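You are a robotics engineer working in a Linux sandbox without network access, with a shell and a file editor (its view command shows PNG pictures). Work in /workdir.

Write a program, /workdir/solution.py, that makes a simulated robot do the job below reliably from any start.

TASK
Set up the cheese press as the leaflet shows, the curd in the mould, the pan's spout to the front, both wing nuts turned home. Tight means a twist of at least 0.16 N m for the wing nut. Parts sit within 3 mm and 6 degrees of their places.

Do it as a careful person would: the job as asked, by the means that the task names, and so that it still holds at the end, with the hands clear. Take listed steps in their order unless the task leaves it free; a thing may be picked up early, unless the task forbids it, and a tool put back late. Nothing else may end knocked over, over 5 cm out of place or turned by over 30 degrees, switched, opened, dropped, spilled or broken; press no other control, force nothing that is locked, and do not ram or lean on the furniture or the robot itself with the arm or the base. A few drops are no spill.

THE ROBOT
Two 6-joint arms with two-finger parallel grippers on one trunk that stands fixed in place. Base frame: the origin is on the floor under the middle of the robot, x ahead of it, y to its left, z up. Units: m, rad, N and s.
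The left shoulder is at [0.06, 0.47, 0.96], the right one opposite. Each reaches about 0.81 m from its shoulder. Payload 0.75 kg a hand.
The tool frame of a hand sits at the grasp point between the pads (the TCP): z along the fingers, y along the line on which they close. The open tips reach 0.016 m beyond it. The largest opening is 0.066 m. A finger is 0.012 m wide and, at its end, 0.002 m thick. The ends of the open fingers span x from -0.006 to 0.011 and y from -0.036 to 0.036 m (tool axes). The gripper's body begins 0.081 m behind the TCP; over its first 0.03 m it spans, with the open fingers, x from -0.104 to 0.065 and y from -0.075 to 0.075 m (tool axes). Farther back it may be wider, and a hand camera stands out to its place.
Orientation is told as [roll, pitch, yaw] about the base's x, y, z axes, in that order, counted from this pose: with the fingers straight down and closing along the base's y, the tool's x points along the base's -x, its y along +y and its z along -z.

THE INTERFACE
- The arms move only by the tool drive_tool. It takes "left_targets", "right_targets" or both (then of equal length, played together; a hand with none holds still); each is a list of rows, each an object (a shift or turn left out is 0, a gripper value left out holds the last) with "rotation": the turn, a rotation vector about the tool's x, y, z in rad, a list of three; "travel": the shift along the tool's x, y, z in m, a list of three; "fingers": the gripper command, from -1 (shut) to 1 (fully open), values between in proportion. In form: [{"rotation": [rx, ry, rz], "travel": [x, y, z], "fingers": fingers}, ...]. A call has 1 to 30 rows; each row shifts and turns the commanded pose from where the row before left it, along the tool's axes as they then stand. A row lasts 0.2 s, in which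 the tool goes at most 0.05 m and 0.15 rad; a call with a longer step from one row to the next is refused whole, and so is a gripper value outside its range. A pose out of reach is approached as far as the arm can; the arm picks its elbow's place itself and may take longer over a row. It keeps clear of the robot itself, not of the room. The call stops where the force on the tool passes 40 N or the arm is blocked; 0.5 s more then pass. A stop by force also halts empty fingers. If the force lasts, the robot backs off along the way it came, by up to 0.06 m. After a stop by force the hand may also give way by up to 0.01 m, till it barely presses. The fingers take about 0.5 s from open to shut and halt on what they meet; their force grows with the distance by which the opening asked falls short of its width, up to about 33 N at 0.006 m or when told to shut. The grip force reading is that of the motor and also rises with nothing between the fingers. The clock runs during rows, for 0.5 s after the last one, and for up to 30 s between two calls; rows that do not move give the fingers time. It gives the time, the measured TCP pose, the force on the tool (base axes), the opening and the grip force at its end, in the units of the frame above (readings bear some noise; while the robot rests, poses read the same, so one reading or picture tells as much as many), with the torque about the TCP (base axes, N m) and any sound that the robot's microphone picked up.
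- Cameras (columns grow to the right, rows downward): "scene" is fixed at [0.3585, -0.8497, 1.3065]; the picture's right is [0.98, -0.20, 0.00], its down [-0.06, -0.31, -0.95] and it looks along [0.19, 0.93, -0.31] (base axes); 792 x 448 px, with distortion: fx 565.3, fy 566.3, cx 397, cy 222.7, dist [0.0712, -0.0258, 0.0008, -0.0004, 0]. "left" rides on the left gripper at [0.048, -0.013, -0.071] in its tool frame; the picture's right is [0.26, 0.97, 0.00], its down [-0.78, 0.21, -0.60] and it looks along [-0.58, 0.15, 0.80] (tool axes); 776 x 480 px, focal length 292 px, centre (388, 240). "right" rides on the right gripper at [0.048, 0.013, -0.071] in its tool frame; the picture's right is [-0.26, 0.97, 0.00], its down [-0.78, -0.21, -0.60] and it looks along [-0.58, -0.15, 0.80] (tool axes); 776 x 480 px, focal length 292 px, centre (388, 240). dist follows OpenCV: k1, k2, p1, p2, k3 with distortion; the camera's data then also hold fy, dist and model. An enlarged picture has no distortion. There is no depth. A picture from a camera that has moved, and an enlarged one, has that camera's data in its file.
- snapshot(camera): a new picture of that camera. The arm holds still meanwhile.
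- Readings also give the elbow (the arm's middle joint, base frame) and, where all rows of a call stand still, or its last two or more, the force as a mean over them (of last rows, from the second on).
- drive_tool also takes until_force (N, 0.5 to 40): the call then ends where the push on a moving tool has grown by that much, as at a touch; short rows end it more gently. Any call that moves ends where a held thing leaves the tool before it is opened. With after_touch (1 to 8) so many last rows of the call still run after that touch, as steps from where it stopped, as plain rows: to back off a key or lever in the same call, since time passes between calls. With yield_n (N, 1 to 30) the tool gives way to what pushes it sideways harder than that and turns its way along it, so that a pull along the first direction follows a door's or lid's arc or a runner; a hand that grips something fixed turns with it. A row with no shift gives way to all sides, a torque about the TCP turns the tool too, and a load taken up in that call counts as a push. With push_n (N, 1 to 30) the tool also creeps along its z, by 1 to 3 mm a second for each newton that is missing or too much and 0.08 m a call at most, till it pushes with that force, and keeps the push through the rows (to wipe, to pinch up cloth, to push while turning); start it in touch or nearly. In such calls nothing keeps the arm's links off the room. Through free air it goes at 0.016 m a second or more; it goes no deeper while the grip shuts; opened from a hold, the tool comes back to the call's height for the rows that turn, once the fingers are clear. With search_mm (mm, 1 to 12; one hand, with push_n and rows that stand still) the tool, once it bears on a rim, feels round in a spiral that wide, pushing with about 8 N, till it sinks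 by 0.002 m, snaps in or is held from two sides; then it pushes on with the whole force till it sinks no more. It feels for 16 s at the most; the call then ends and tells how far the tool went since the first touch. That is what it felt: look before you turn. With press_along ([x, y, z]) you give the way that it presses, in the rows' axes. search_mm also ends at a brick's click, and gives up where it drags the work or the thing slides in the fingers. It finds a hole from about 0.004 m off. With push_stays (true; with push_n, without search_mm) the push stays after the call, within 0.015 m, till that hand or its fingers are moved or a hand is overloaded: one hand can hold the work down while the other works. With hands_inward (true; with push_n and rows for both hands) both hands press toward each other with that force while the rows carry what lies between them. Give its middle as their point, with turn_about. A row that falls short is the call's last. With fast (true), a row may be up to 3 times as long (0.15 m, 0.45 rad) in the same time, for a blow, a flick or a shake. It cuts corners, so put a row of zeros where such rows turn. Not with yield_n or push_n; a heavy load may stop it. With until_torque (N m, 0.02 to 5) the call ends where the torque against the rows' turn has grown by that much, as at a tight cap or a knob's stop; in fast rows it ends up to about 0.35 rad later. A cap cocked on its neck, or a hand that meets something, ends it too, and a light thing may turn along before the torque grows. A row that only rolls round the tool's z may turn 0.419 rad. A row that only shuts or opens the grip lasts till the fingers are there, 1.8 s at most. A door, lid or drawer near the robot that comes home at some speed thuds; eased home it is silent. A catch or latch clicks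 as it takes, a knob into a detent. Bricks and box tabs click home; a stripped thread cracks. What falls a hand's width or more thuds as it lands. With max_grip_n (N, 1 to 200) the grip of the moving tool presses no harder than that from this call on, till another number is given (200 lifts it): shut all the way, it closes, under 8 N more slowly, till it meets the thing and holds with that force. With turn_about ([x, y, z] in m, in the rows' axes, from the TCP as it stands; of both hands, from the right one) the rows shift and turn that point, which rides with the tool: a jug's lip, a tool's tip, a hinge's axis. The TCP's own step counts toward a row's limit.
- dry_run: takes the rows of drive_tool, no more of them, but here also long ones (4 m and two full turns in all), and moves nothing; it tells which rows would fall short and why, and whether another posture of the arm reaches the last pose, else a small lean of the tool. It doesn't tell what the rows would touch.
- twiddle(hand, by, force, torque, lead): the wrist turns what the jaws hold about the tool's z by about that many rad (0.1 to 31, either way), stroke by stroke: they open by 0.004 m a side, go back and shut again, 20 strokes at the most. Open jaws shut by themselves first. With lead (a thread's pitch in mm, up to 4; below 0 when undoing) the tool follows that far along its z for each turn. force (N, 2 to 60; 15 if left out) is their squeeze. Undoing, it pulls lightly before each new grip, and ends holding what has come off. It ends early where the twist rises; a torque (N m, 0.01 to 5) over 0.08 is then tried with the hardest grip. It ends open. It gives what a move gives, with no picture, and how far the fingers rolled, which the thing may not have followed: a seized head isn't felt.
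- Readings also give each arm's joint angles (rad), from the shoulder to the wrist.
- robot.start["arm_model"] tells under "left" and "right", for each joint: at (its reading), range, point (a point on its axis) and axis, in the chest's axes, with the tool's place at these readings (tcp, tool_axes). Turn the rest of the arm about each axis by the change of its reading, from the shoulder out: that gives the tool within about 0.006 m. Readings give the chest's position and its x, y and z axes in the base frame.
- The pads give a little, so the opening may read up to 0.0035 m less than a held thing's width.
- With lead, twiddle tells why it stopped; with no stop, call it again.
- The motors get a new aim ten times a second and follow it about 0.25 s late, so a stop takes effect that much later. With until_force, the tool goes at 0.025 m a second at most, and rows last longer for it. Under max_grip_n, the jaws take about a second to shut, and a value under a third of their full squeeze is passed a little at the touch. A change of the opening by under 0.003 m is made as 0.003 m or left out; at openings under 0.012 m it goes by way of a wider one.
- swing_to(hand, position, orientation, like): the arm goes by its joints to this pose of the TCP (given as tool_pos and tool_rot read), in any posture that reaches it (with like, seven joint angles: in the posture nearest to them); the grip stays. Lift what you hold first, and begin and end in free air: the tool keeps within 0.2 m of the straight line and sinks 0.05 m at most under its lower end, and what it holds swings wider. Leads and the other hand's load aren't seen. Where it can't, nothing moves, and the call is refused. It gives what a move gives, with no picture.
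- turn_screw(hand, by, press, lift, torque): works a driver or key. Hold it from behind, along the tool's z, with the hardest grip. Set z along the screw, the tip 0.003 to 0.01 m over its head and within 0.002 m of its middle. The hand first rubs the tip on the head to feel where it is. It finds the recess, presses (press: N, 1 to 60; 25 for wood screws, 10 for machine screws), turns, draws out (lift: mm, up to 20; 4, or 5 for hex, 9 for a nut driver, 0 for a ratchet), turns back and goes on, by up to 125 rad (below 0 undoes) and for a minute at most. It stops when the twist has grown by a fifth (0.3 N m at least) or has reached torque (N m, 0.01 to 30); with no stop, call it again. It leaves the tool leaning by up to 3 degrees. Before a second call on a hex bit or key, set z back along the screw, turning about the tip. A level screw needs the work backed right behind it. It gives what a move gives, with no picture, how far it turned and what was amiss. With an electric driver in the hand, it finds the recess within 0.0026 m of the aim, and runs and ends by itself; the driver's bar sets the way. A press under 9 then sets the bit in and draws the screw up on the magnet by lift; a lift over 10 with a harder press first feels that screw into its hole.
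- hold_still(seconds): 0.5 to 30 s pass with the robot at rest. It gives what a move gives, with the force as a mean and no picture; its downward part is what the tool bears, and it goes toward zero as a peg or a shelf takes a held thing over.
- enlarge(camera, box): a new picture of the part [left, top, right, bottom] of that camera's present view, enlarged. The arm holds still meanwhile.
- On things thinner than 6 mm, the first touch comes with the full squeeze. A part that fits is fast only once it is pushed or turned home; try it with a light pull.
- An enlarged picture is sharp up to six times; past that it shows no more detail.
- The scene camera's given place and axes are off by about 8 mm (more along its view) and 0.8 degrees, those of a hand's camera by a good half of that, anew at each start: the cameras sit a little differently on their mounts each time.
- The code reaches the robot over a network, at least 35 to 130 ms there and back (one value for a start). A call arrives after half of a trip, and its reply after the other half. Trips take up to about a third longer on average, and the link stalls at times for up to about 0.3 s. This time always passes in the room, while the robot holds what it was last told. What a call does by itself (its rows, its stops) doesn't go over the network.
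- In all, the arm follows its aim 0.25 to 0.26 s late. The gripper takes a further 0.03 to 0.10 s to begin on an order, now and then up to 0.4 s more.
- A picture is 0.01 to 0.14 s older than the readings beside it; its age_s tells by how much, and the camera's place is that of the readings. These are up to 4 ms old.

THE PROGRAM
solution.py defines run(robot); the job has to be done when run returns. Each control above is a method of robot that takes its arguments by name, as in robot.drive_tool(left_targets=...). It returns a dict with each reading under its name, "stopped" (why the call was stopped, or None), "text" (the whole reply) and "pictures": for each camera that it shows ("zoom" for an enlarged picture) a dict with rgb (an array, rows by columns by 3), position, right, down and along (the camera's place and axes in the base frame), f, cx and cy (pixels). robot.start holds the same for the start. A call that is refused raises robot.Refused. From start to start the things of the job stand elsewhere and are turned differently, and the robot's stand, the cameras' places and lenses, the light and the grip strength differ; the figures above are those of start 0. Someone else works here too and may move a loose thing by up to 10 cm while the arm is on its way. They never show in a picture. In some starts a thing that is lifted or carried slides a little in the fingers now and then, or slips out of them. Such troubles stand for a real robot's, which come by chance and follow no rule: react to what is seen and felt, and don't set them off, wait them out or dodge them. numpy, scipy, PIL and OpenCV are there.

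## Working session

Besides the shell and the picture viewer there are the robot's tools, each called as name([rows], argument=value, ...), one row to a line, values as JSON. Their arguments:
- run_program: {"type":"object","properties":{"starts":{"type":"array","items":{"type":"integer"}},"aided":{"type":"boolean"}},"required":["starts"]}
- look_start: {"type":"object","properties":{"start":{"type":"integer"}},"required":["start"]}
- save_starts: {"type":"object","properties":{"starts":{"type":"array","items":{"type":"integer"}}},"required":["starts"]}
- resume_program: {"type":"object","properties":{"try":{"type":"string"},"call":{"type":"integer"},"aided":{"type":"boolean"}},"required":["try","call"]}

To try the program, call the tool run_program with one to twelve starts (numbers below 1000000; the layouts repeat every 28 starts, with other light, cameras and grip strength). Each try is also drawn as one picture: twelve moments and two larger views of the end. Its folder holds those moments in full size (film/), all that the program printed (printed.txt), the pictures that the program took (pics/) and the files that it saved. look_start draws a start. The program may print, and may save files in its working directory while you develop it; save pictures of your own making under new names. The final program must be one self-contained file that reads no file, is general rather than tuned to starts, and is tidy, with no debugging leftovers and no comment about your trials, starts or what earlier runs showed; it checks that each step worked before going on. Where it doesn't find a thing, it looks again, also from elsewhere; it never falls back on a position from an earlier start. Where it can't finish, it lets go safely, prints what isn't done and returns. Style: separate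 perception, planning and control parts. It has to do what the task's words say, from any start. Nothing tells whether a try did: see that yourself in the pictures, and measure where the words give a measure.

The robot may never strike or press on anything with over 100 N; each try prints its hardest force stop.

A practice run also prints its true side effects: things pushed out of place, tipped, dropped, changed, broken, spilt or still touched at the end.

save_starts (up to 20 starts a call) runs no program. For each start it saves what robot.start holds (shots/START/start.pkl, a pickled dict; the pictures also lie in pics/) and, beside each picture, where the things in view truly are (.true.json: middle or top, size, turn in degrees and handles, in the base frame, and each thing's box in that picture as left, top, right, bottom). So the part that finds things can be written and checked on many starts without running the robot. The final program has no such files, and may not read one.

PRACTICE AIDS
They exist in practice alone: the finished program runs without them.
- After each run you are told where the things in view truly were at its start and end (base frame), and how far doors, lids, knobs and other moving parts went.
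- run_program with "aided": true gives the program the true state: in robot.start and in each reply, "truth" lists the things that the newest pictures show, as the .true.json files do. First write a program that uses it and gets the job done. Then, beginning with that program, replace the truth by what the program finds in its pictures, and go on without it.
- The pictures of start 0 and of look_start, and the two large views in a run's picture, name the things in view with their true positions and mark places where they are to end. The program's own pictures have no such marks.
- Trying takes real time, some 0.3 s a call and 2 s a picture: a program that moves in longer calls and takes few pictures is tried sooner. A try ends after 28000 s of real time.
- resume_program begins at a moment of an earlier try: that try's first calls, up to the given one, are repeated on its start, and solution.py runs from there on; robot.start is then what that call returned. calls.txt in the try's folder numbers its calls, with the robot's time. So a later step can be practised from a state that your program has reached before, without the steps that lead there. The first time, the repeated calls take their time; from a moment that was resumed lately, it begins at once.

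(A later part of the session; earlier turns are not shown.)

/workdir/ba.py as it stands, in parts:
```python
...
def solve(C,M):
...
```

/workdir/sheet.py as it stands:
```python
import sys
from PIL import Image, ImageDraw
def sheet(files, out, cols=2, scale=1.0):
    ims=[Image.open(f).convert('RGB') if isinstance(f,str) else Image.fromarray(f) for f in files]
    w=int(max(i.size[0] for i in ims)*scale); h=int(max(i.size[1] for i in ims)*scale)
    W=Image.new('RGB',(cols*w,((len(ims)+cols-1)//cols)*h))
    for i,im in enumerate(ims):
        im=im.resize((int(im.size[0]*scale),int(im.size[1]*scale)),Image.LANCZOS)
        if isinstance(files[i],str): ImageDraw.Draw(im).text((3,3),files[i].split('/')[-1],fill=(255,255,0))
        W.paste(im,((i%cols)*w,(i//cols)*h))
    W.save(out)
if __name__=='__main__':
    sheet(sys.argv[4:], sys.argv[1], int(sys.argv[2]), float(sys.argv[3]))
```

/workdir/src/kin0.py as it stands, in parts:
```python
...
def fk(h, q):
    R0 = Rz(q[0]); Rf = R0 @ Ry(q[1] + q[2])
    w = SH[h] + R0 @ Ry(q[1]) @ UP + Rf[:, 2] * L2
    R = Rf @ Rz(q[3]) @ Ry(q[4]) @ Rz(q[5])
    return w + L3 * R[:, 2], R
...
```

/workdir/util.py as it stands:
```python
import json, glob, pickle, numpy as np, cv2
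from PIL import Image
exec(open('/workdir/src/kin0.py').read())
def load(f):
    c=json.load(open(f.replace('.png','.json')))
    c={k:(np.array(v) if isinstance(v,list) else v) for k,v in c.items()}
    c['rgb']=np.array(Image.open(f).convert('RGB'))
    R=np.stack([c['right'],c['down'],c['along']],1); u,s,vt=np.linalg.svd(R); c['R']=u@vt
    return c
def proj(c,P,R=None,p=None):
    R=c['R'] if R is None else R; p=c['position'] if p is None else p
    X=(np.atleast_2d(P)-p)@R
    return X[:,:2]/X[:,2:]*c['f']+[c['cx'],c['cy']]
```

View /tmp/s1.png

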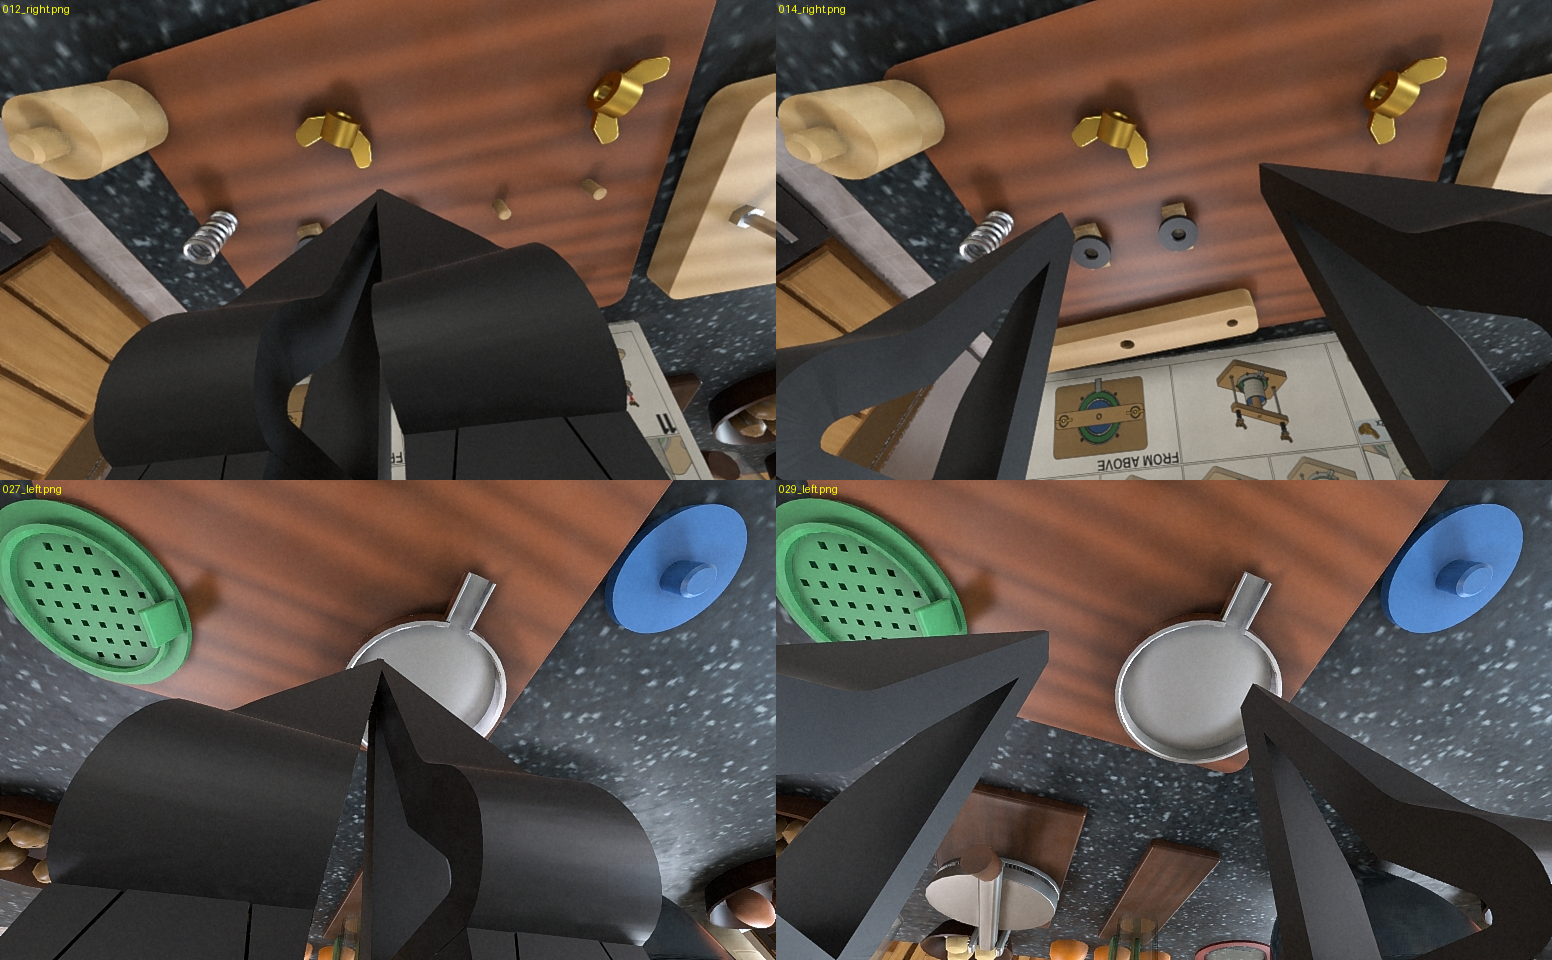

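```bash
cd /workdir; cat > src/a_geometry.py <<'EOF'
"""Sets up the cheese press as its leaflet shows.

The file has these parts:
  GEOMETRY    poses, the arms' kinematics and the shapes of the hand and of the parts
  PERCEPTION  calibration of the arms and cameras, finding and measuring the parts
  PLANNING    grasps, regrasps, free paths and a working place for the press
  CONTROL     precise moves of the soft arms
  THE JOB     the leaflet's steps, each checked before the next

Lengths are in metres, but in millimetres in the tables of shapes. A pose is a 4 x 4 matrix.
"""
import itertools
import math
from dataclasses import dataclass, field

import cv2
import numpy as np
from numpy.linalg import norm
from scipy.optimize import least_squares
from scipy.spatial import ConvexHull
from scipy.spatial.transform import Rotation

# ======================================================================================
# GEOMETRY
# ======================================================================================

MM = 0.001
DEG = math.pi / 180
X, Y, Z = np.eye(3)
HOME = np.eye(4)


class Trouble(Exception):
    """A step did not work."""


def unit(v):
    return v / np.maximum(norm(v, axis=-1, keepdims=True), 1e-12)


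def wrap(angle, period=2 * math.pi):
    return (angle + period / 2) % period - period / 2


def shift(offset):
    offset = np.asarray(offset, float)
    pose = np.tile(HOME, offset.shape[:-1] + (1, 1))
    pose[..., :3, 3] = offset
    return pose


def turn(axis, angle=1.0):
    vector = np.asarray(angle, float)[..., None] * axis
    pose = np.tile(HOME, vector.shape[:-1] + (1, 1))
    pose[..., :3, :3] = Rotation.from_rotvec(vector.reshape(-1, 3)).as_matrix().reshape(pose[..., :3, :3].shape)
    return pose


def nudge(step):
    """The pose of a shift and a rotation vector."""
    return shift(step[..., :3]) @ turn(step[..., 3:])


def difference(a, b):
    """The shift and the rotation vector that lead from pose a to pose b, in the axes of a."""
    step = invert(a) @ b
    spin = Rotation.from_matrix(step[..., :3, :3].reshape(-1, 3, 3)).as_rotvec()
    return np.concatenate([step[..., :3, 3], spin.reshape(step.shape[:-2] + (3,))], -1)


def invert(pose):
    inverse = np.zeros_like(pose)
    inverse[..., :3, :3] = np.swapaxes(pose[..., :3, :3], -1, -2)
    inverse[..., :3, 3:] = -inverse[..., :3, :3] @ pose[..., :3, 3:]
    inverse[..., 3, 3] = 1
    return inverse


def carry(pose, points):
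    """Takes points from the frame of a pose to the frame in which the pose is given."""
    points = np.asarray(points, float)
    if points.ndim == 1:
        return pose[..., :3, :3] @ points + pose[..., :3, 3]
    return points @ np.swapaxes(pose[..., :3, :3], -1, -2) + pose[..., None, :3, 3]


def place_of(pose):
    return pose[..., :3, 3]


def heading(pose, axis=0):
    return np.arctan2(pose[..., 1, axis], pose[..., 0, axis])


def slant(pose):
    """The angle between the z axis of a pose and the vertical."""
    return np.arccos(np.clip(pose[..., 2, 2], -1, 1))


def leaning(azimuth, lean, spin=0.0):
    """A hand whose fingers point down, lean toward an azimuth and are spun about their length."""
    return turn(Z, azimuth) @ turn(Y, math.pi - np.asarray(lean)) @ turn(Z, spin)


def combinations(*values):
    return [grid.ravel() for grid in np.meshgrid(*values, indexing="ij")]


def circle(count):
    return np.arange(count) * 2 * math.pi / count


# ---- Kinematics: waist, shoulder, elbow, forearm roll, wrist bend, wrist roll ----------

UPPER_ARM = np.array([0.05955, 0.0, 0.3])
FOREARM = 0.3
WRIST_TO_TCP = 0.1997
JOINT_RANGE = np.array([[-3.054, -1.815, 0.035, -3.054, -1.832, -3.054],
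                        [3.054, 1.221, 3.106, 3.054, 2.199, 3.054]])


def link_poses(shoulder, q):
    """The poses of the upper arm, the forearm, the wrist and the tool."""
    upper = shift(shoulder) @ turn(Z, q[..., 0]) @ turn(Y, q[..., 1])
    fore = upper @ shift(UPPER_ARM) @ turn(Y, q[..., 2])
    wrist = fore @ shift(FOREARM * Z) @ turn(Z, q[..., 3]) @ turn(Y, q[..., 4])
    return upper, fore, wrist, wrist @ turn(Z, q[..., 5]) @ shift(WRIST_TO_TCP * Z)


def tool_pose(shoulder, q):
    return link_poses(shoulder, q)[3]


def joint_angles(shoulder, tool):
    """The posture with the elbow up that gives a tool pose; NaN where it is out of reach."""
    wrist = place_of(tool) - WRIST_TO_TCP * tool[..., :3, 2] - shoulder
    upper, crook = norm(UPPER_ARM), math.atan2(UPPER_ARM[0], UPPER_ARM[2])
    cosine = ((wrist ** 2).sum(-1) - upper ** 2 - FOREARM ** 2) / (2 * upper * FOREARM)
    bend = np.arccos(np.clip(cosine, -1, 1))
    waist = np.arctan2(wrist[..., 1], wrist[..., 0])
    lift = (np.arctan2(norm(wrist[..., :2], axis=-1), wrist[..., 2]) - crook
            - np.arctan2(FOREARM * np.sin(bend), upper + FOREARM * np.cos(bend)))
    rest = invert(turn(Z, waist) @ turn(Y, lift + bend + crook)) @ tool
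    q = np.stack([waist, lift, bend + crook, np.arctan2(rest[..., 1, 2], rest[..., 0, 2]),
                  slant(rest), np.arctan2(rest[..., 2, 1], -rest[..., 2, 0])], -1)
    return np.where((abs(cosine) < 1)[..., None], q, np.nan)


# ---- Solids: each tells its edges, what it hides and how far points are from it --------

def along_lines(starts, ends, step):
    """Points along line segments, and the direction at each."""
    counts = np.maximum(1, np.round(norm(ends - starts, axis=1) / step)).astype(int)
    line = np.repeat(np.arange(len(starts)), counts)
    share = (np.arange(len(line)) - np.repeat(np.cumsum(counts) - counts, counts) + 0.5) / counts[line]
    return starts[line] + share[:, None] * (ends - starts)[line], unit(ends - starts)[line]


def along_ring(radius, centre, step):
    angle = circle(max(12, round(2 * math.pi * radius / step)))
    outward = np.stack([np.cos(angle), np.sin(angle), 0 * angle], 1)
    return centre + radius * outward, np.cross(Z, outward)


def joined(pieces):
    return tuple(np.concatenate(column) for column in zip(*pieces))


class Lathe:
    """A solid turned about an upright axis; the profile lists (r, z) anticlockwise."""

    def __init__(self, profile, at=(0, 0, 0)):
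        self.a = np.array(profile, float) * MM
        self.b = np.roll(self.a, -1, axis=0)
        self.at = np.array(at, float) * MM
        self.corners = np.concatenate([along_ring(r, self.at + z * Z, 1)[0] for r, z in self.a])

    def edges(self, eye, step):
        pieces = [along_ring(r, self.at + z * Z, step) for r, z in self.a if r > 0]
        eye = eye - self.at
        for (r0, z0), (r1, z1) in zip(self.a, self.b):
            if z1 - z0 > 2 * MM and r0 + r1 > 0:
                cosine = (r0 + (r1 - r0) * (eye[2] - z0) / (z1 - z0)) / max(norm(eye[:2]), 1e-9)
                if abs(cosine) < 1:
                    angle = math.atan2(eye[1], eye[0]) + np.array([-1, 1]) * math.acos(cosine)
                    out = np.stack([np.cos(angle), np.sin(angle), 0 * angle], 1)
                    pieces.append(along_lines(self.at + r0 * out + z0 * Z, self.at + r1 * out + z1 * Z, step))
        return joined(pieces)

    def entry(self, eye, rays):
        """The multiple of each ray at which it first meets the solid."""
        eye = eye - self.at
        (r0, z0), (r1, z1) = self.a.T[:, :, None], self.b.T[:, :, None]
        rise, flare = np.where(z1 == z0, 1e-7, z1 - z0), r1 - r0
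        u0, u1 = r0 * rise + flare * (eye[2] - z0), flare * rays[:, 2]
        a = rise ** 2 * (rays[:, :2] ** 2).sum(1) - u1 ** 2
        b = rise ** 2 * (rays[:, :2] @ eye[:2]) - u0 * u1
        c = rise ** 2 * (eye[:2] @ eye[:2]) - u0 ** 2
        with np.errstate(all="ignore"):
            t = (np.array([-1, 1])[:, None, None] * np.sqrt(b * b - a * c) - b) / a
            t = np.where(z1 == z0, (z0 - eye[2]) / rays[:, 2], t)
            r = np.hypot(eye[0] + t * rays[:, 0], eye[1] + t * rays[:, 1])
            share = ((r - r0) * flare + (eye[2] + t * rays[:, 2] - z0) * rise) / (flare ** 2 + rise ** 2)
            return np.where((t > 0) & (share >= 0) & (share <= 1) & (r0 + r1 > 0), t, np.inf).min((0, 1))

    def distance(self, points):
        points = points - self.at
        r, z = np.hypot(points[:, 0], points[:, 1]), points[:, 2]
        nearest, inside = np.full(len(r), np.inf), np.zeros(len(r), bool)
        for (r0, z0), (r1, z1) in zip(self.a, self.b):
            if r0 + r1 > 0:
                dr, dz = r1 - r0, z1 - z0
                share = np.clip(((r - r0) * dr + (z - z0) * dz) / (dr * dr + dz * dz), 0, 1)
                nearest = np.minimum(nearest, np.hypot(r - r0 - share * dr, z - z0 - share * dz))
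                if dz:
                    inside ^= ((z0 > z) != (z1 > z)) & (r < r0 + dr * (z - z0) / dz)
        return np.where(inside, -nearest, nearest)


class Hull:
    """A convex solid round the given corners."""

    def __init__(self, corners):
        self.corners = np.array(corners, float) * MM
        hull = ConvexHull(self.corners)
        self.planes = np.unique(hull.equations.round(7), axis=0)
        ends, normals = [], []
        for face, neighbours in enumerate(hull.neighbors):
            for corner, other in enumerate(neighbours):
                pair = hull.equations[[face, other], :3]
                if other > face and pair[0] @ pair[1] < 0.9999:
                    ends.append(self.corners[np.delete(hull.simplices[face], corner)])
                    normals.append(pair)
        self.ends, self.normals = np.array(ends), np.array(normals)
        self.sharp = (self.normals[:, 0] * self.normals[:, 1]).sum(1) < math.cos(50 * DEG)

    def edges(self, eye, step):
        facing = np.einsum("efi,ei->ef", self.normals, eye - self.ends[:, 0]) > 0
        shown = (facing[:, 0] != facing[:, 1]) | (facing[:, 0] & self.sharp)
        return along_lines(self.ends[shown, 0], self.ends[shown, 1], step)

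    def entry(self, eye, rays):
        speed = self.planes[:, :3] @ rays.T
        t = -(self.planes @ np.append(eye, 1))[:, None] / np.where(speed == 0, 1e-12, speed)
        first, last = np.where(speed < 0, t, 0).max(0), np.where(speed >= 0, t, np.inf).min(0)
        return np.where(first < last, first, np.inf)

    def distance(self, points):
        return (self.planes[:, :3] @ points.T + self.planes[:, 3:]).max(0)


def box(xs, ys, zs):
    return Hull(list(itertools.product(xs, ys, zs)))


def slab(length, width, z0, z1, rounding):
    arc = [(length / 2 - rounding * (1 - math.cos(a)), width / 2 - rounding * (1 - math.sin(a)))
           for a in np.linspace(0, math.pi / 2, 4)]
    return Hull([(x * i, y * j, z) for x, y in arc for i in (-1, 1) for j in (-1, 1) for z in (z0, z1)])


class Shape:
    """Solids that make one body, with the rims of drilled holes as (radius, x, y, z)."""

    def __init__(self, *solids, holes=()):
        self.solids, self.holes = solids, np.array(holes, float) * MM
        self.corners = np.concatenate([solid.corners for solid in solids])
        self.low, self.high = self.corners.min(0), self.corners.max(0)
        self.centre = (self.low + self.high) / 2
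        self.radius = norm(self.corners - self.centre, axis=1).max()

    def edges(self, eye, step):
        return joined([solid.edges(eye, step) for solid in self.solids]
                      + [along_ring(hole[0], hole[1:], step) for hole in self.holes])

    def entry(self, eye, rays):
        first = np.full(len(rays), np.inf)
        near = norm(np.cross(unit(rays), self.centre - eye), axis=1) < self.radius
        if near.any():
            first[near] = np.min([solid.entry(eye, rays[near]) for solid in self.solids], 0)
        return first

    def distance(self, points):
        return np.min([solid.distance(points) for solid in self.solids], 0)
EOF
cat > src/c_vision.py <<'EOF'


# ======================================================================================
# PERCEPTION
# ======================================================================================

class View:
    """A picture and the pose of the camera that took it."""

    def __init__(self, picture, pose):
        self.rgb = np.ascontiguousarray(picture["rgb"], np.uint8)
        self.focal, self.centre = picture["f"], np.array([picture["cx"], picture["cy"]]) - PIXEL_CENTRE
        self.size = np.array(self.rgb.shape[1::-1])
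        self.pose = pose
        self.blockers = []
        self._blurred = {}

    @property
    def eye(self):
        return place_of(self.pose)

    def project(self, points):
        local = carry(invert(self.pose), points)
        depth = np.maximum(local[..., 2], 1e-3)
        return local[..., :2] / depth[..., None] * self.focal + self.centre, depth

    def rays(self, pixels):
        flat = (pixels - self.centre) / self.focal
        return np.concatenate([flat, np.ones_like(flat[..., :1])], -1) @ self.pose[:3, :3].T

    def on_level(self, pixels, height):
        rays = self.rays(pixels)
        return self.eye + rays * (height - self.eye[2]) / np.minimum(rays[..., 2:], -1e-3)

    def frames(self, pixels, margin=2):
        return ((pixels >= margin) & (pixels < self.size - 1 - margin)).all(-1)

    def shows(self, points, bodies=()):
        """Which points lie in the picture with neither the fingers nor a body in front."""
        shown = self.frames(self.project(points)[0])
        for shape, pose in itertools.chain(self.blockers, bodies):
            if shown.any():
                eye = carry(invert(pose), self.eye)
                rays = (points[shown] - self.eye) @ pose[:3, :3]
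                shown[shown] = shape.entry(eye, rays) > 1 - 0.6 * MM / norm(rays, axis=1)
        return shown

    def tones(self, pixels, blur=1.0):
        """Log brightness and two log colour ratios at a table of pixels."""
        level = max(0, round(2 * math.log2(blur)))
        if level not in self._blurred:
            mix = np.float32([[0.2, 0.3, 0.1], [1.5, -1.5, 0], [0, 1.2, -1.2]])
            tones = cv2.transform(np.log(self.rgb.astype(np.float32) + 20), mix)
            self._blurred[level] = cv2.GaussianBlur(tones, (0, 0), 0.7 * 2 ** (level / 2))
        return cv2.remap(self._blurred[level], pixels.astype(np.float32), None, cv2.INTER_LINEAR,
                         borderMode=cv2.BORDER_REPLICATE)


PIXEL_CENTRE = 0.5


# ---- Fitting a shape's edges to pictures ----------------------------------------------

@dataclass
class EdgeTrace:
    """Contrast across the expected edges of a body, sampled along their normals."""
    gain: np.ndarray
    stride: np.ndarray
    contrast: np.ndarray
    weight: np.ndarray

    SAMPLES = 9

    def peaks(self):
        """Where contrast peaks (in strides off the expected edge), and how strongly."""
        before, here, after = self.contrast[:, :-2], self.contrast[:, 1:-1], self.contrast[:, 2:]
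        peak = (here > before) & (here >= after)
        offset = np.where(peak, 0.5 * (before - after) / np.minimum(before - 2 * here + after, -1e-9), 0)
        return np.arange(1 - self.SAMPLES, self.SAMPLES) + offset, peak * here ** 2 / (here ** 2 + 0.05 ** 2)


def visible_edges(view, shape, pose, others=(), step=None):
    points, directions = shape.edges(carry(invert(pose), view.eye), step or shape.radius / 20)
    points, directions = carry(pose, points), directions @ pose[:3, :3].T
    shown = view.shows(points, [(shape, pose), *others])
    return points[shown], directions[shown]


def trace_edges(view, points, directions, pivot, reach):
    pixels, depth = view.project(points)
    tangent = view.project(points + 0.1 * MM * directions)[0] - pixels
    weight = np.minimum(1, norm(tangent, axis=1) * depth / (0.1 * MM * view.focal))
    tangent = unit(tangent)
    normal = tangent[:, ::-1] * [1, -1]
    stride = max(0.7, reach * view.focal / np.median(depth) / (EdgeTrace.SAMPLES - 1))
    across = np.arange(-EdgeTrace.SAMPLES - 1, EdgeTrace.SAMPLES + 2) * stride
    table = pixels[:, None] + across[:, None] * normal[:, None]
    left, middle, right = (view.tones(table + k * max(1.5, stride) * tangent[:, None], stride) for k in (-1, 0, 1))
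    mean = (left + middle + right) / 3
    contrast = norm(mean[:, 2:] - mean[:, :-2], axis=2) - 0.5 * norm(left - right, axis=2)[:, 1:-1]
    local = np.c_[normal * view.focal, -(normal * (pixels - view.centre)).sum(1)] / depth[:, None]
    pull = local @ view.pose[:3, :3].T / stride
    gain = np.c_[pull, np.cross(points - place_of(pivot), pull)].reshape(-1, 2, 3) @ pivot[:3, :3]
    return EdgeTrace(gain.reshape(-1, 6), stride * depth / view.focal, np.maximum(contrast, 0), weight)


def trace_body(views, shape, pose, pivot, reach, others=(), step=None):
    traces = []
    for view in views:
        points, directions = visible_edges(view, shape, pose, others, step)
        if len(points) > 5:
            traces.append(vars(trace_edges(view, points, directions, pivot, reach)).values())
    return EdgeTrace(*joined(traces)) if traces else None
EOF
cat > dev.py <<'EOF'
import json, glob, pickle, os, sys, time
from PIL import Image
for _f in sorted(glob.glob('/workdir/src/[a-z]_*.py')): exec(compile(open(_f).read(), _f, 'exec'))
np.set_printoptions(precision=2,suppress=True,linewidth=200)
from sheet import sheet
def picture(f):
    c=json.load(open(f.replace('.png','.json')))
    c={k:(np.array(v) if isinstance(v,list) else v) for k,v in c.items()}
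    c['rgb']=np.array(Image.open(f).convert('RGB')); return c
def rawpose(c):
    T=shift(c['position']); u,s,vt=np.linalg.svd(np.stack([c['right'],c['down'],c['along']],1)); T[:3,:3]=u@vt; return T
def draw(view,bodies,scale=1,crop=None,step=None,col=(255,0,255),others=()):
    im=cv2.resize(view.rgb,None,fx=scale,fy=scale,interpolation=cv2.INTER_CUBIC)
    for i,(s,T) in enumerate(bodies):
        P,_=visible_edges(view,s,T,[b for j,b in enumerate(bodies) if j!=i]+list(others),step or s.radius/30)
        for u in (view.project(P)[0]+.5)*scale-.5: cv2.circle(im,(int(u[0]*16),int(u[1]*16)),12,col,-1,cv2.LINE_AA,4)
    if crop is not None:
        x0,y0,x1,y1=(np.array(crop)*scale).astype(int); im=im[max(0,y0):y1,max(0,x0):x1]
    return im
EOF
python3 -c "
exec(open('dev.py').read())
q=np.array([.3,.2,1.2,.4,1.5,-.7]); S=np.array([.06,-.47,.96]); T=tool_pose(S,q); print(T, joint_angles(S,T))
import util; print(util.fk('right',q))
L=Lathe([(4,0),(13,0),(13,5),(4,5)]); print(L.distance(np.array([[0,0,.002],[.008,0,.002],[.02,0,.01]]))*1e3, L.entry(np.array([0,0,.1]),np.array([[0,0,-.1],[.008,0,-.095],[0.0041,0,-.1]])))
"
```

```text
[[-0.5  -0.86  0.1   0.48]
 [-0.75  0.49  0.44 -0.26]
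 [-0.43  0.14 -0.89  1.11]
 [ 0.    0.    0.    1.  ]] [ 0.3  0.2  1.2  0.4  1.5 -0.7]
(array([ 0.48, -0.26,  1.11]), array([[-0.5 , -0.86,  0.1 ],
       [-0.75,  0.49,  0.44],
       [-0.43,  0.14, -0.89]]))
[ 4.  -2.   8.6] [ inf 1.   0.98]
```

```bash
cd /workdir; cat >> src/c_vision.py <<'EOF'


def matched_edges(trace, step, tolerance):
    """For each point the offset of the most likely edge, and the trust in it."""
    offsets, strength = trace.peaks()
    likelihood = strength * np.exp(-0.5 * ((offsets - (trace.gain @ step)[:, None]) / tolerance) ** 2)
    best = likelihood.argmax(1)[:, None]
    return np.take_along_axis(offsets, best, 1)[:, 0], np.take_along_axis(likelihood, best, 1)[:, 0] * trace.weight


def best_jump(trace, spread):
    """The one of many trial steps that lays the most edges on contrast."""
    limit = np.minimum(2.5 * spread, (trace.SAMPLES - 1) / np.maximum(np.percentile(abs(trace.gain), 90, axis=0), 1e-9))
    trials = np.random.default_rng(0).uniform(-1, 1, (1200, 6)) * limit
    trials[:400] *= np.linspace(0, 1, 400)[:, None]
    keep = slice(None, None, 1 + len(trace.gain) // 600)
    worth = np.pad(trace.contrast[keep] / (trace.contrast[keep] + 0.1) * trace.weight[keep, None], ((0, 0), (1, 1)))
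    column = np.clip(np.rint(trials @ trace.gain[keep].T) + trace.SAMPLES + 1, 0, worth.shape[1] - 1).astype(int)
    return trials[worth[np.arange(len(worth)), column].sum(1).argmax()]


def fit_pose(views, shape, pose, spread, reaches, pivot=None, others=()):
    """Moves a body until its edges lie on those in the pictures.

    The spread tells how far off the pose may be along and about the axes of the pivot; the reaches how
    far edges are looked for, round by round. Returns the pose and the share of edges that were found.
    """
    pivot = shift(carry(pose, shape.centre)) if pivot is None else pivot
    spread, held = np.maximum(spread, 1e-6), invert(pivot) @ pose
    total, support = np.zeros(6), 0.0
    for number, reach in enumerate(reaches):
        moved = pivot @ nudge(total)
        trace = trace_body(views, shape, moved @ held, moved, reach, others)
        if trace is None:
            return pose, 0.0
        step = best_jump(trace, spread) if number == 0 else np.zeros(6)
        for tolerance in (2.5, 2.0, 1.5, 1.2, 1.0):
            offset, trust = matched_edges(trace, step, tolerance)
            weighted = trace.gain.T * trust * 60 / len(trust)
            step = np.linalg.solve(weighted @ trace.gain + np.diag(spread ** -2), weighted @ offset - total / spread ** 2)
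        total = difference(pivot, moved @ nudge(step))
        support = matched_edges(trace, step, 1.2)[1].sum() / trace.weight.sum()
    return pivot @ nudge(total) @ held, support
EOF
cat >> dev.py <<'EOF'
def measure(make,par,views,poses,spread,reaches=(2,1,.6,.4,.4,.4),fixed=(),sig=3.0,tool_fit=True):
    """fit shape parameters (mm) and one pose per view"""
    par=dict(par); names=[k for k in par if k not in fixed]; poses=[p.copy() for p in poses]; p0=dict(par); tot=np.zeros((len(views),6))
    for reach in reaches:
        rows=[];nv=len(views)
        for i,v in enumerate(views):
            s=(make(i,**par)); T=poses[i]; eye=carry(invert(T),v.eye); step=s.radius/50
            P,D=s.edges(eye,step); Pw=carry(T,P); m=v.shows(Pw,[(s,T)]); piv=shift(carry(T,s.centre))
            tr=trace_edges(v,Pw[m],D[m]@T[:3,:3].T,piv,reach*MM)
            G=np.zeros((m.sum(),len(names)+6*nv)); G[:,len(names)+6*i:len(names)+6*i+6]=tr.gain
            for j,k in enumerate(names):
                for e in (1e-3,-1e-3,1e-4):
                    P2=make(i,**{**par,k:par[k]+e}).edges(eye,step)[0]
                    if P2.shape==P.shape and abs(P2-P).max()<1e-4: G[:,j]=(((P2-P)[m]@T[:3,:3].T)*tr.gain[:,:3]).sum(1)/e; break
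                else: print('no jac',k)
            tr.gain=G; rows.append(vars(tr).values())
        tr=EdgeTrace(*joined(rows)); sp=np.r_[[sig]*len(names),np.tile(spread,nv)]; st=np.zeros(len(sp))
        cur=np.r_[[par[k]-p0[k] for k in names],tot.ravel()]
        for tol in (3,2.5,2,1.5,1.2):
            o,t=matched_edges(tr,st,tol); W=tr.gain.T*t*.3
            H=W@tr.gain+np.diag(sp**-2.); st=np.linalg.solve(H,W@o-cur/sp**2)
        for j,k in enumerate(names): par[k]+=st[j]
        for i in range(nv):
            piv=shift(carry(poses[i],make(i,**par).centre)); d=st[len(names)+6*i:][:6]; tot[i]+=d; poses[i]=piv@nudge(d)@invert(piv)@poses[i]
    sd=np.sqrt(np.diag(np.linalg.inv(H)))
    print(' '.join(f'{k}={par[k]:.2f}({sd[j]:.2f})' for j,k in enumerate(names)),'support %.2f'%t.mean())
    return par,poses
EOF
cat > m1.py <<'EOF'
exec(open('dev.py').read())
SH={'left':np.array([.06,.47,.96]),'right':np.array([.06,-.47,.96])}
MOUNT={'left':nudge(np.array([0.04806,-0.01282,-0.07036,-0.54401,-0.4187,1.26392])),'right':nudge(np.array([0.04806,0.01274,-0.07101,-0.44755,-0.5824,1.75929]))}
OFF={'left':np.radians([-0.16,0.07,-0.13,-1.0,-0.16,-4.8]),'right':np.radians([-0.86,-0.21,0.19,1.54,0.1,-0.94])}
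CAM={'left':np.r_[np.array([-1.6,3,1.5])*MM,np.radians([.03,.24,0])],'right':np.r_[np.array([1.4,-.1,.7])*MM,np.radians([-.41,.4,0])]}
def v3(f,h):
    c=picture(glob.glob(f+'*.png')[0]); T=rawpose(c)@invert(MOUNT[h]); q=joint_angles(SH[h],T)
    M=MOUNT[h].copy(); M[:3,3]+=CAM[h][:3]; M[:3,:3]=turn(CAM[h][3:])[:3,:3]@M[:3,:3]
    return View(c,tool_pose(SH[h],q+OFF[h])@M)
TR=json.load(open('shots/3/pics/000_scene.true.json'))['things']
if __name__=='__main__':
    for t in TR: print(t['name'],t['centre'],t['yaw'],t['tilt'],t['foot_top_z'])
EOF
python3 m1.py
```

```text
press base [0.506, -0.035, 1.032] -91.0 0 [0.915, 1.15]
drip pan [0.508, 0.4, 0.934] -90.0 0 [0.925, 0.943]
draining grid [0.534, 0.178, 0.942] 104.0 0 [0.925, 0.959]
cheese mould [0.385, 0.215, 0.962] -90.0 0 [0.925, 1.0]
wrapped curd [0.375, 0.33, 0.952] -90.0 0 [0.925, 0.98]
follower disc [0.393, 0.516, 0.929] 6.0 0 [0.915, 0.943]
pusher block [0.352, -0.485, 0.957] -97.0 0 [0.925, 0.989]
pressure bar [0.563, -0.424, 0.935] 92.0 0 [0.925, 0.945]
press spring [0.577, -0.228, 0.945] 80.0 0 [0.925, 0.965]
spring washer [0.465, -0.354, 0.935] -91.0 0 [0.933, 0.938]
press spring [0.428, -0.474, 0.945] 46.0 0 [0.925, 0.965]
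spring washer [0.464, -0.419, 0.935] -91.0 0 [0.933, 0.938]
wing nut [0.411, -0.218, 0.934] 146.0 90 [0.925, 0.943]
wing nut [0.391, -0.375, 0.934] 53.0 90 [0.925, 0.943]
dairy board [0.46, 0.315, 0.92] -90.0 0 [0.915, 0.925]
press parts board [0.465, -0.334, 0.928] -91.0 0 [0.915, 0.941]
```

```bash
cd /workdir; cat > m2.py <<'EOF'
exec(open('m1.py').read().split("if __name__")[0])
P='runs/007_start3/pics/';Q='runs/009_start3/pics/';R8='runs/008_start3/pics/'
def at(x,y,z,yaw): return shift([x,y,z])@turn(Z,yaw*DEG)
def pan(i,ro=60,ri=57,rc=58,h=18,zc=16,fl=2,sw=9,si=7,sl=88,s0=6,s1=18):
    return Shape(Lathe([(0,0),(ro,0),(ro,h),(rc,h),(ri,zc),(ri,fl),(0,fl)]),box((-sw,-si),(-sl,-59),(s0,s1)),box((si,sw),(-sl,-59),(s0,s1)),box((-si,si),(-sl,-59),(s0,s0+2)))
def grid(i,ro=55.5,h=8,r1=43,r2=41.5,r3=40,h1=15,h2=12,t0=48,t1=52,tw=11,th=34):
    return Shape(Lathe([(0,0),(ro,0),(ro,h),(r1,h),(r1,h1),(r2,h1),(r3,h2),(r3,h),(0,h)]),box((t0,t1),(-tw,tw),(h,th)))
def mould(i,ro=39,rc=37.3,ri=36.2,h=75,zc=72): return Shape(Lathe([(ri,0),(ro,0),(ro,h),(rc,h),(ri,zc)]))
def curd(i,r0=30,r1=32,r2=32,r3=28,z1=5,z2=50,h=55): return Shape(Lathe([(0,0),(r0,0),(r1,z1),(r2,z2),(r3,h),(0,h)]))
def follower(i,ro=35.5,h=10,rk=8,rc=6,zc=26,top=28): return Shape(Lathe([(0,0),(ro,0),(ro,h),(rk,h),(rk,zc),(rc,top),(0,top)]))
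def pusher(i,ro=18,h=50,rk=6,rc=4,zc=62,top=64): return Shape(Lathe([(0,0),(ro,0),(ro,h),(rk,h),(rk,zc),(rc,top),(0,top)]))
def washer(i,ro=13,h=5,rc=5,ri=4.3,zc=4.2): return Shape(Lathe([(ri,0),(ro,0),(ro,h),(rc,h),(ri,zc)]))
def bar(i,l=232,w=36,h=20,rr=6,rh=5.3,rm=6.8,d=100): return Shape(slab(l,w,0,h,rr),holes=[(rh,-d,0,h),(rh,d,0,h),(rm,0,0,h)])
def spring(i,ro=9,ri=6.3,h=40): return Shape(Lathe([(ri,0),(ro,0),(ro,h),(ri,h)]))
import inspect
def go(make,views,T,fixed,spread=(3e-3,3e-3,2e-3,.01,.01,.05),reaches=(3,2,1,.6,.4,.4)):
    par={k:v.default for k,v in inspect.signature(make).parameters.items() if k!='i'}
    s=make(0,**par); poses=[fit_pose([v],s,T,np.array([5e-3,5e-3,1e-3,.003,.003,.03]),[8e-3,4e-3,2e-3])[0] for v in views]
    print(make.__name__,end=': '); par,poses=measure(make,par,views,poses,np.array(spread),reaches,fixed)
    print('   ',[ (place_of(p)*1e3).round(1).tolist() for p in poses])
    return [draw(v,[(make(i,**par),p)]) for i,(v,p) in enumerate(zip(views,poses))]
if __name__=='__main__':
    I=[]
    I+=go(pan,[v3(P+'032','left'),v3(P+'029','left')],at(.522,.4,.925,-90),('ro','h'))
    I+=go(grid,[v3(P+'036','left'),v3(P+'027','left')],at(.534,.178,.925,104),('ro','th'))
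    sheet(I,'/tmp/s1.png',2)
    I=go(mould,[v3(Q+'020','left')],at(.385,.215,.925,0),('ro','h'))
    I+=go(curd,[v3(P+'039','left'),v3(P+'043','left')],at(.375,.33,.925,0),('h',))
    I+=go(follower,[v3(P+'048','left'),v3(P+'051','left')],at(.393,.516,.915,0),('ro','top'))[:1]
    sheet(I,'/tmp/s2.png',2)
    I=go(pusher,[v3(P+'076','right'),v3(P+'014','right')],at(.352,-.485,.925,0),('ro','top'))[:1]
    I+=go(washer,[v3(P+'067','right')],at(.465,-.354,.933,0),('ro','h'),reaches=(1,.6,.4,.3,.3))
    I+=go(bar,[v3(P+'082','right')],at(.563,-.424,.925,92),('l','h'))
    I+=go(spring,[v3(P+'071','right')],at(.428,-.474,.925,0),('ro','h'))
    sheet(I,'/tmp/s3.png',2)
EOF
time python3 m2.py
```

```text
pan: ri=56.38(0.04) rc=57.43(0.03) zc=17.00(0.10) fl=3.99(0.15) sw=9.00(0.08) si=6.99(0.07) sl=88.20(0.18) s0=4.78(1.48) s1=14.89(1.40) support 0.60
    [[523.3, 393.3, 924.7], [523.3, 393.3, 924.8]]
grid: h=5.18(0.09) r1=42.26(0.04) r2=42.33(0.04) r3=40.63(0.03) h1=11.53(0.09) h2=9.10(0.10) t0=49.03(0.06) t1=52.96(0.07) tw=10.23(0.12) support 0.60
    [[533.2, 171.3, 925.0], [533.4, 171.5, 925.1]]
mould: rc=36.69(0.03) ri=35.94(0.03) zc=72.54(0.16) support 0.58
    [[383.3, 209.9, 928.4]]
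curd: r0=28.90(0.74) r1=32.14(0.34) r2=31.93(0.33) r3=27.85(0.29) z1=4.48(0.53) z2=50.79(0.10) support 0.40
    [[375.3, 324.8, 924.6], [375.6, 324.8, 922.5]]
follower: h=8.55(0.06) rk=8.94(0.02) rc=6.84(0.04) zc=24.39(0.09) support 0.68
    [[394.3, 510.6, 917.2], [395.2, 510.3, 917.6]]
pusher: h=49.99(0.06) rk=5.99(0.04) rc=4.03(0.07) zc=61.93(0.09) support 0.61
    [[349.7, -487.0, 925.8], [349.2, -486.0, 926.7]]
washer: rc=4.98(0.01) ri=4.24(0.01) zc=4.18(0.06) support 0.69
    [[461.2, -356.4, 941.3]]
bar: no jac rr
no jac rr
w=36.08(0.08) rr=6.00(3.00) rh=3.87(0.65) rm=6.49(0.12) d=98.84(0.82) support 0.79
    [[561.6, -426.5, 926.0]]
spring: ri=6.39(0.02) support 0.35
    [[426.3, -476.3, 922.5]]
real	0m6.333s
user	0m7.521s
sys	0m0.572s
```

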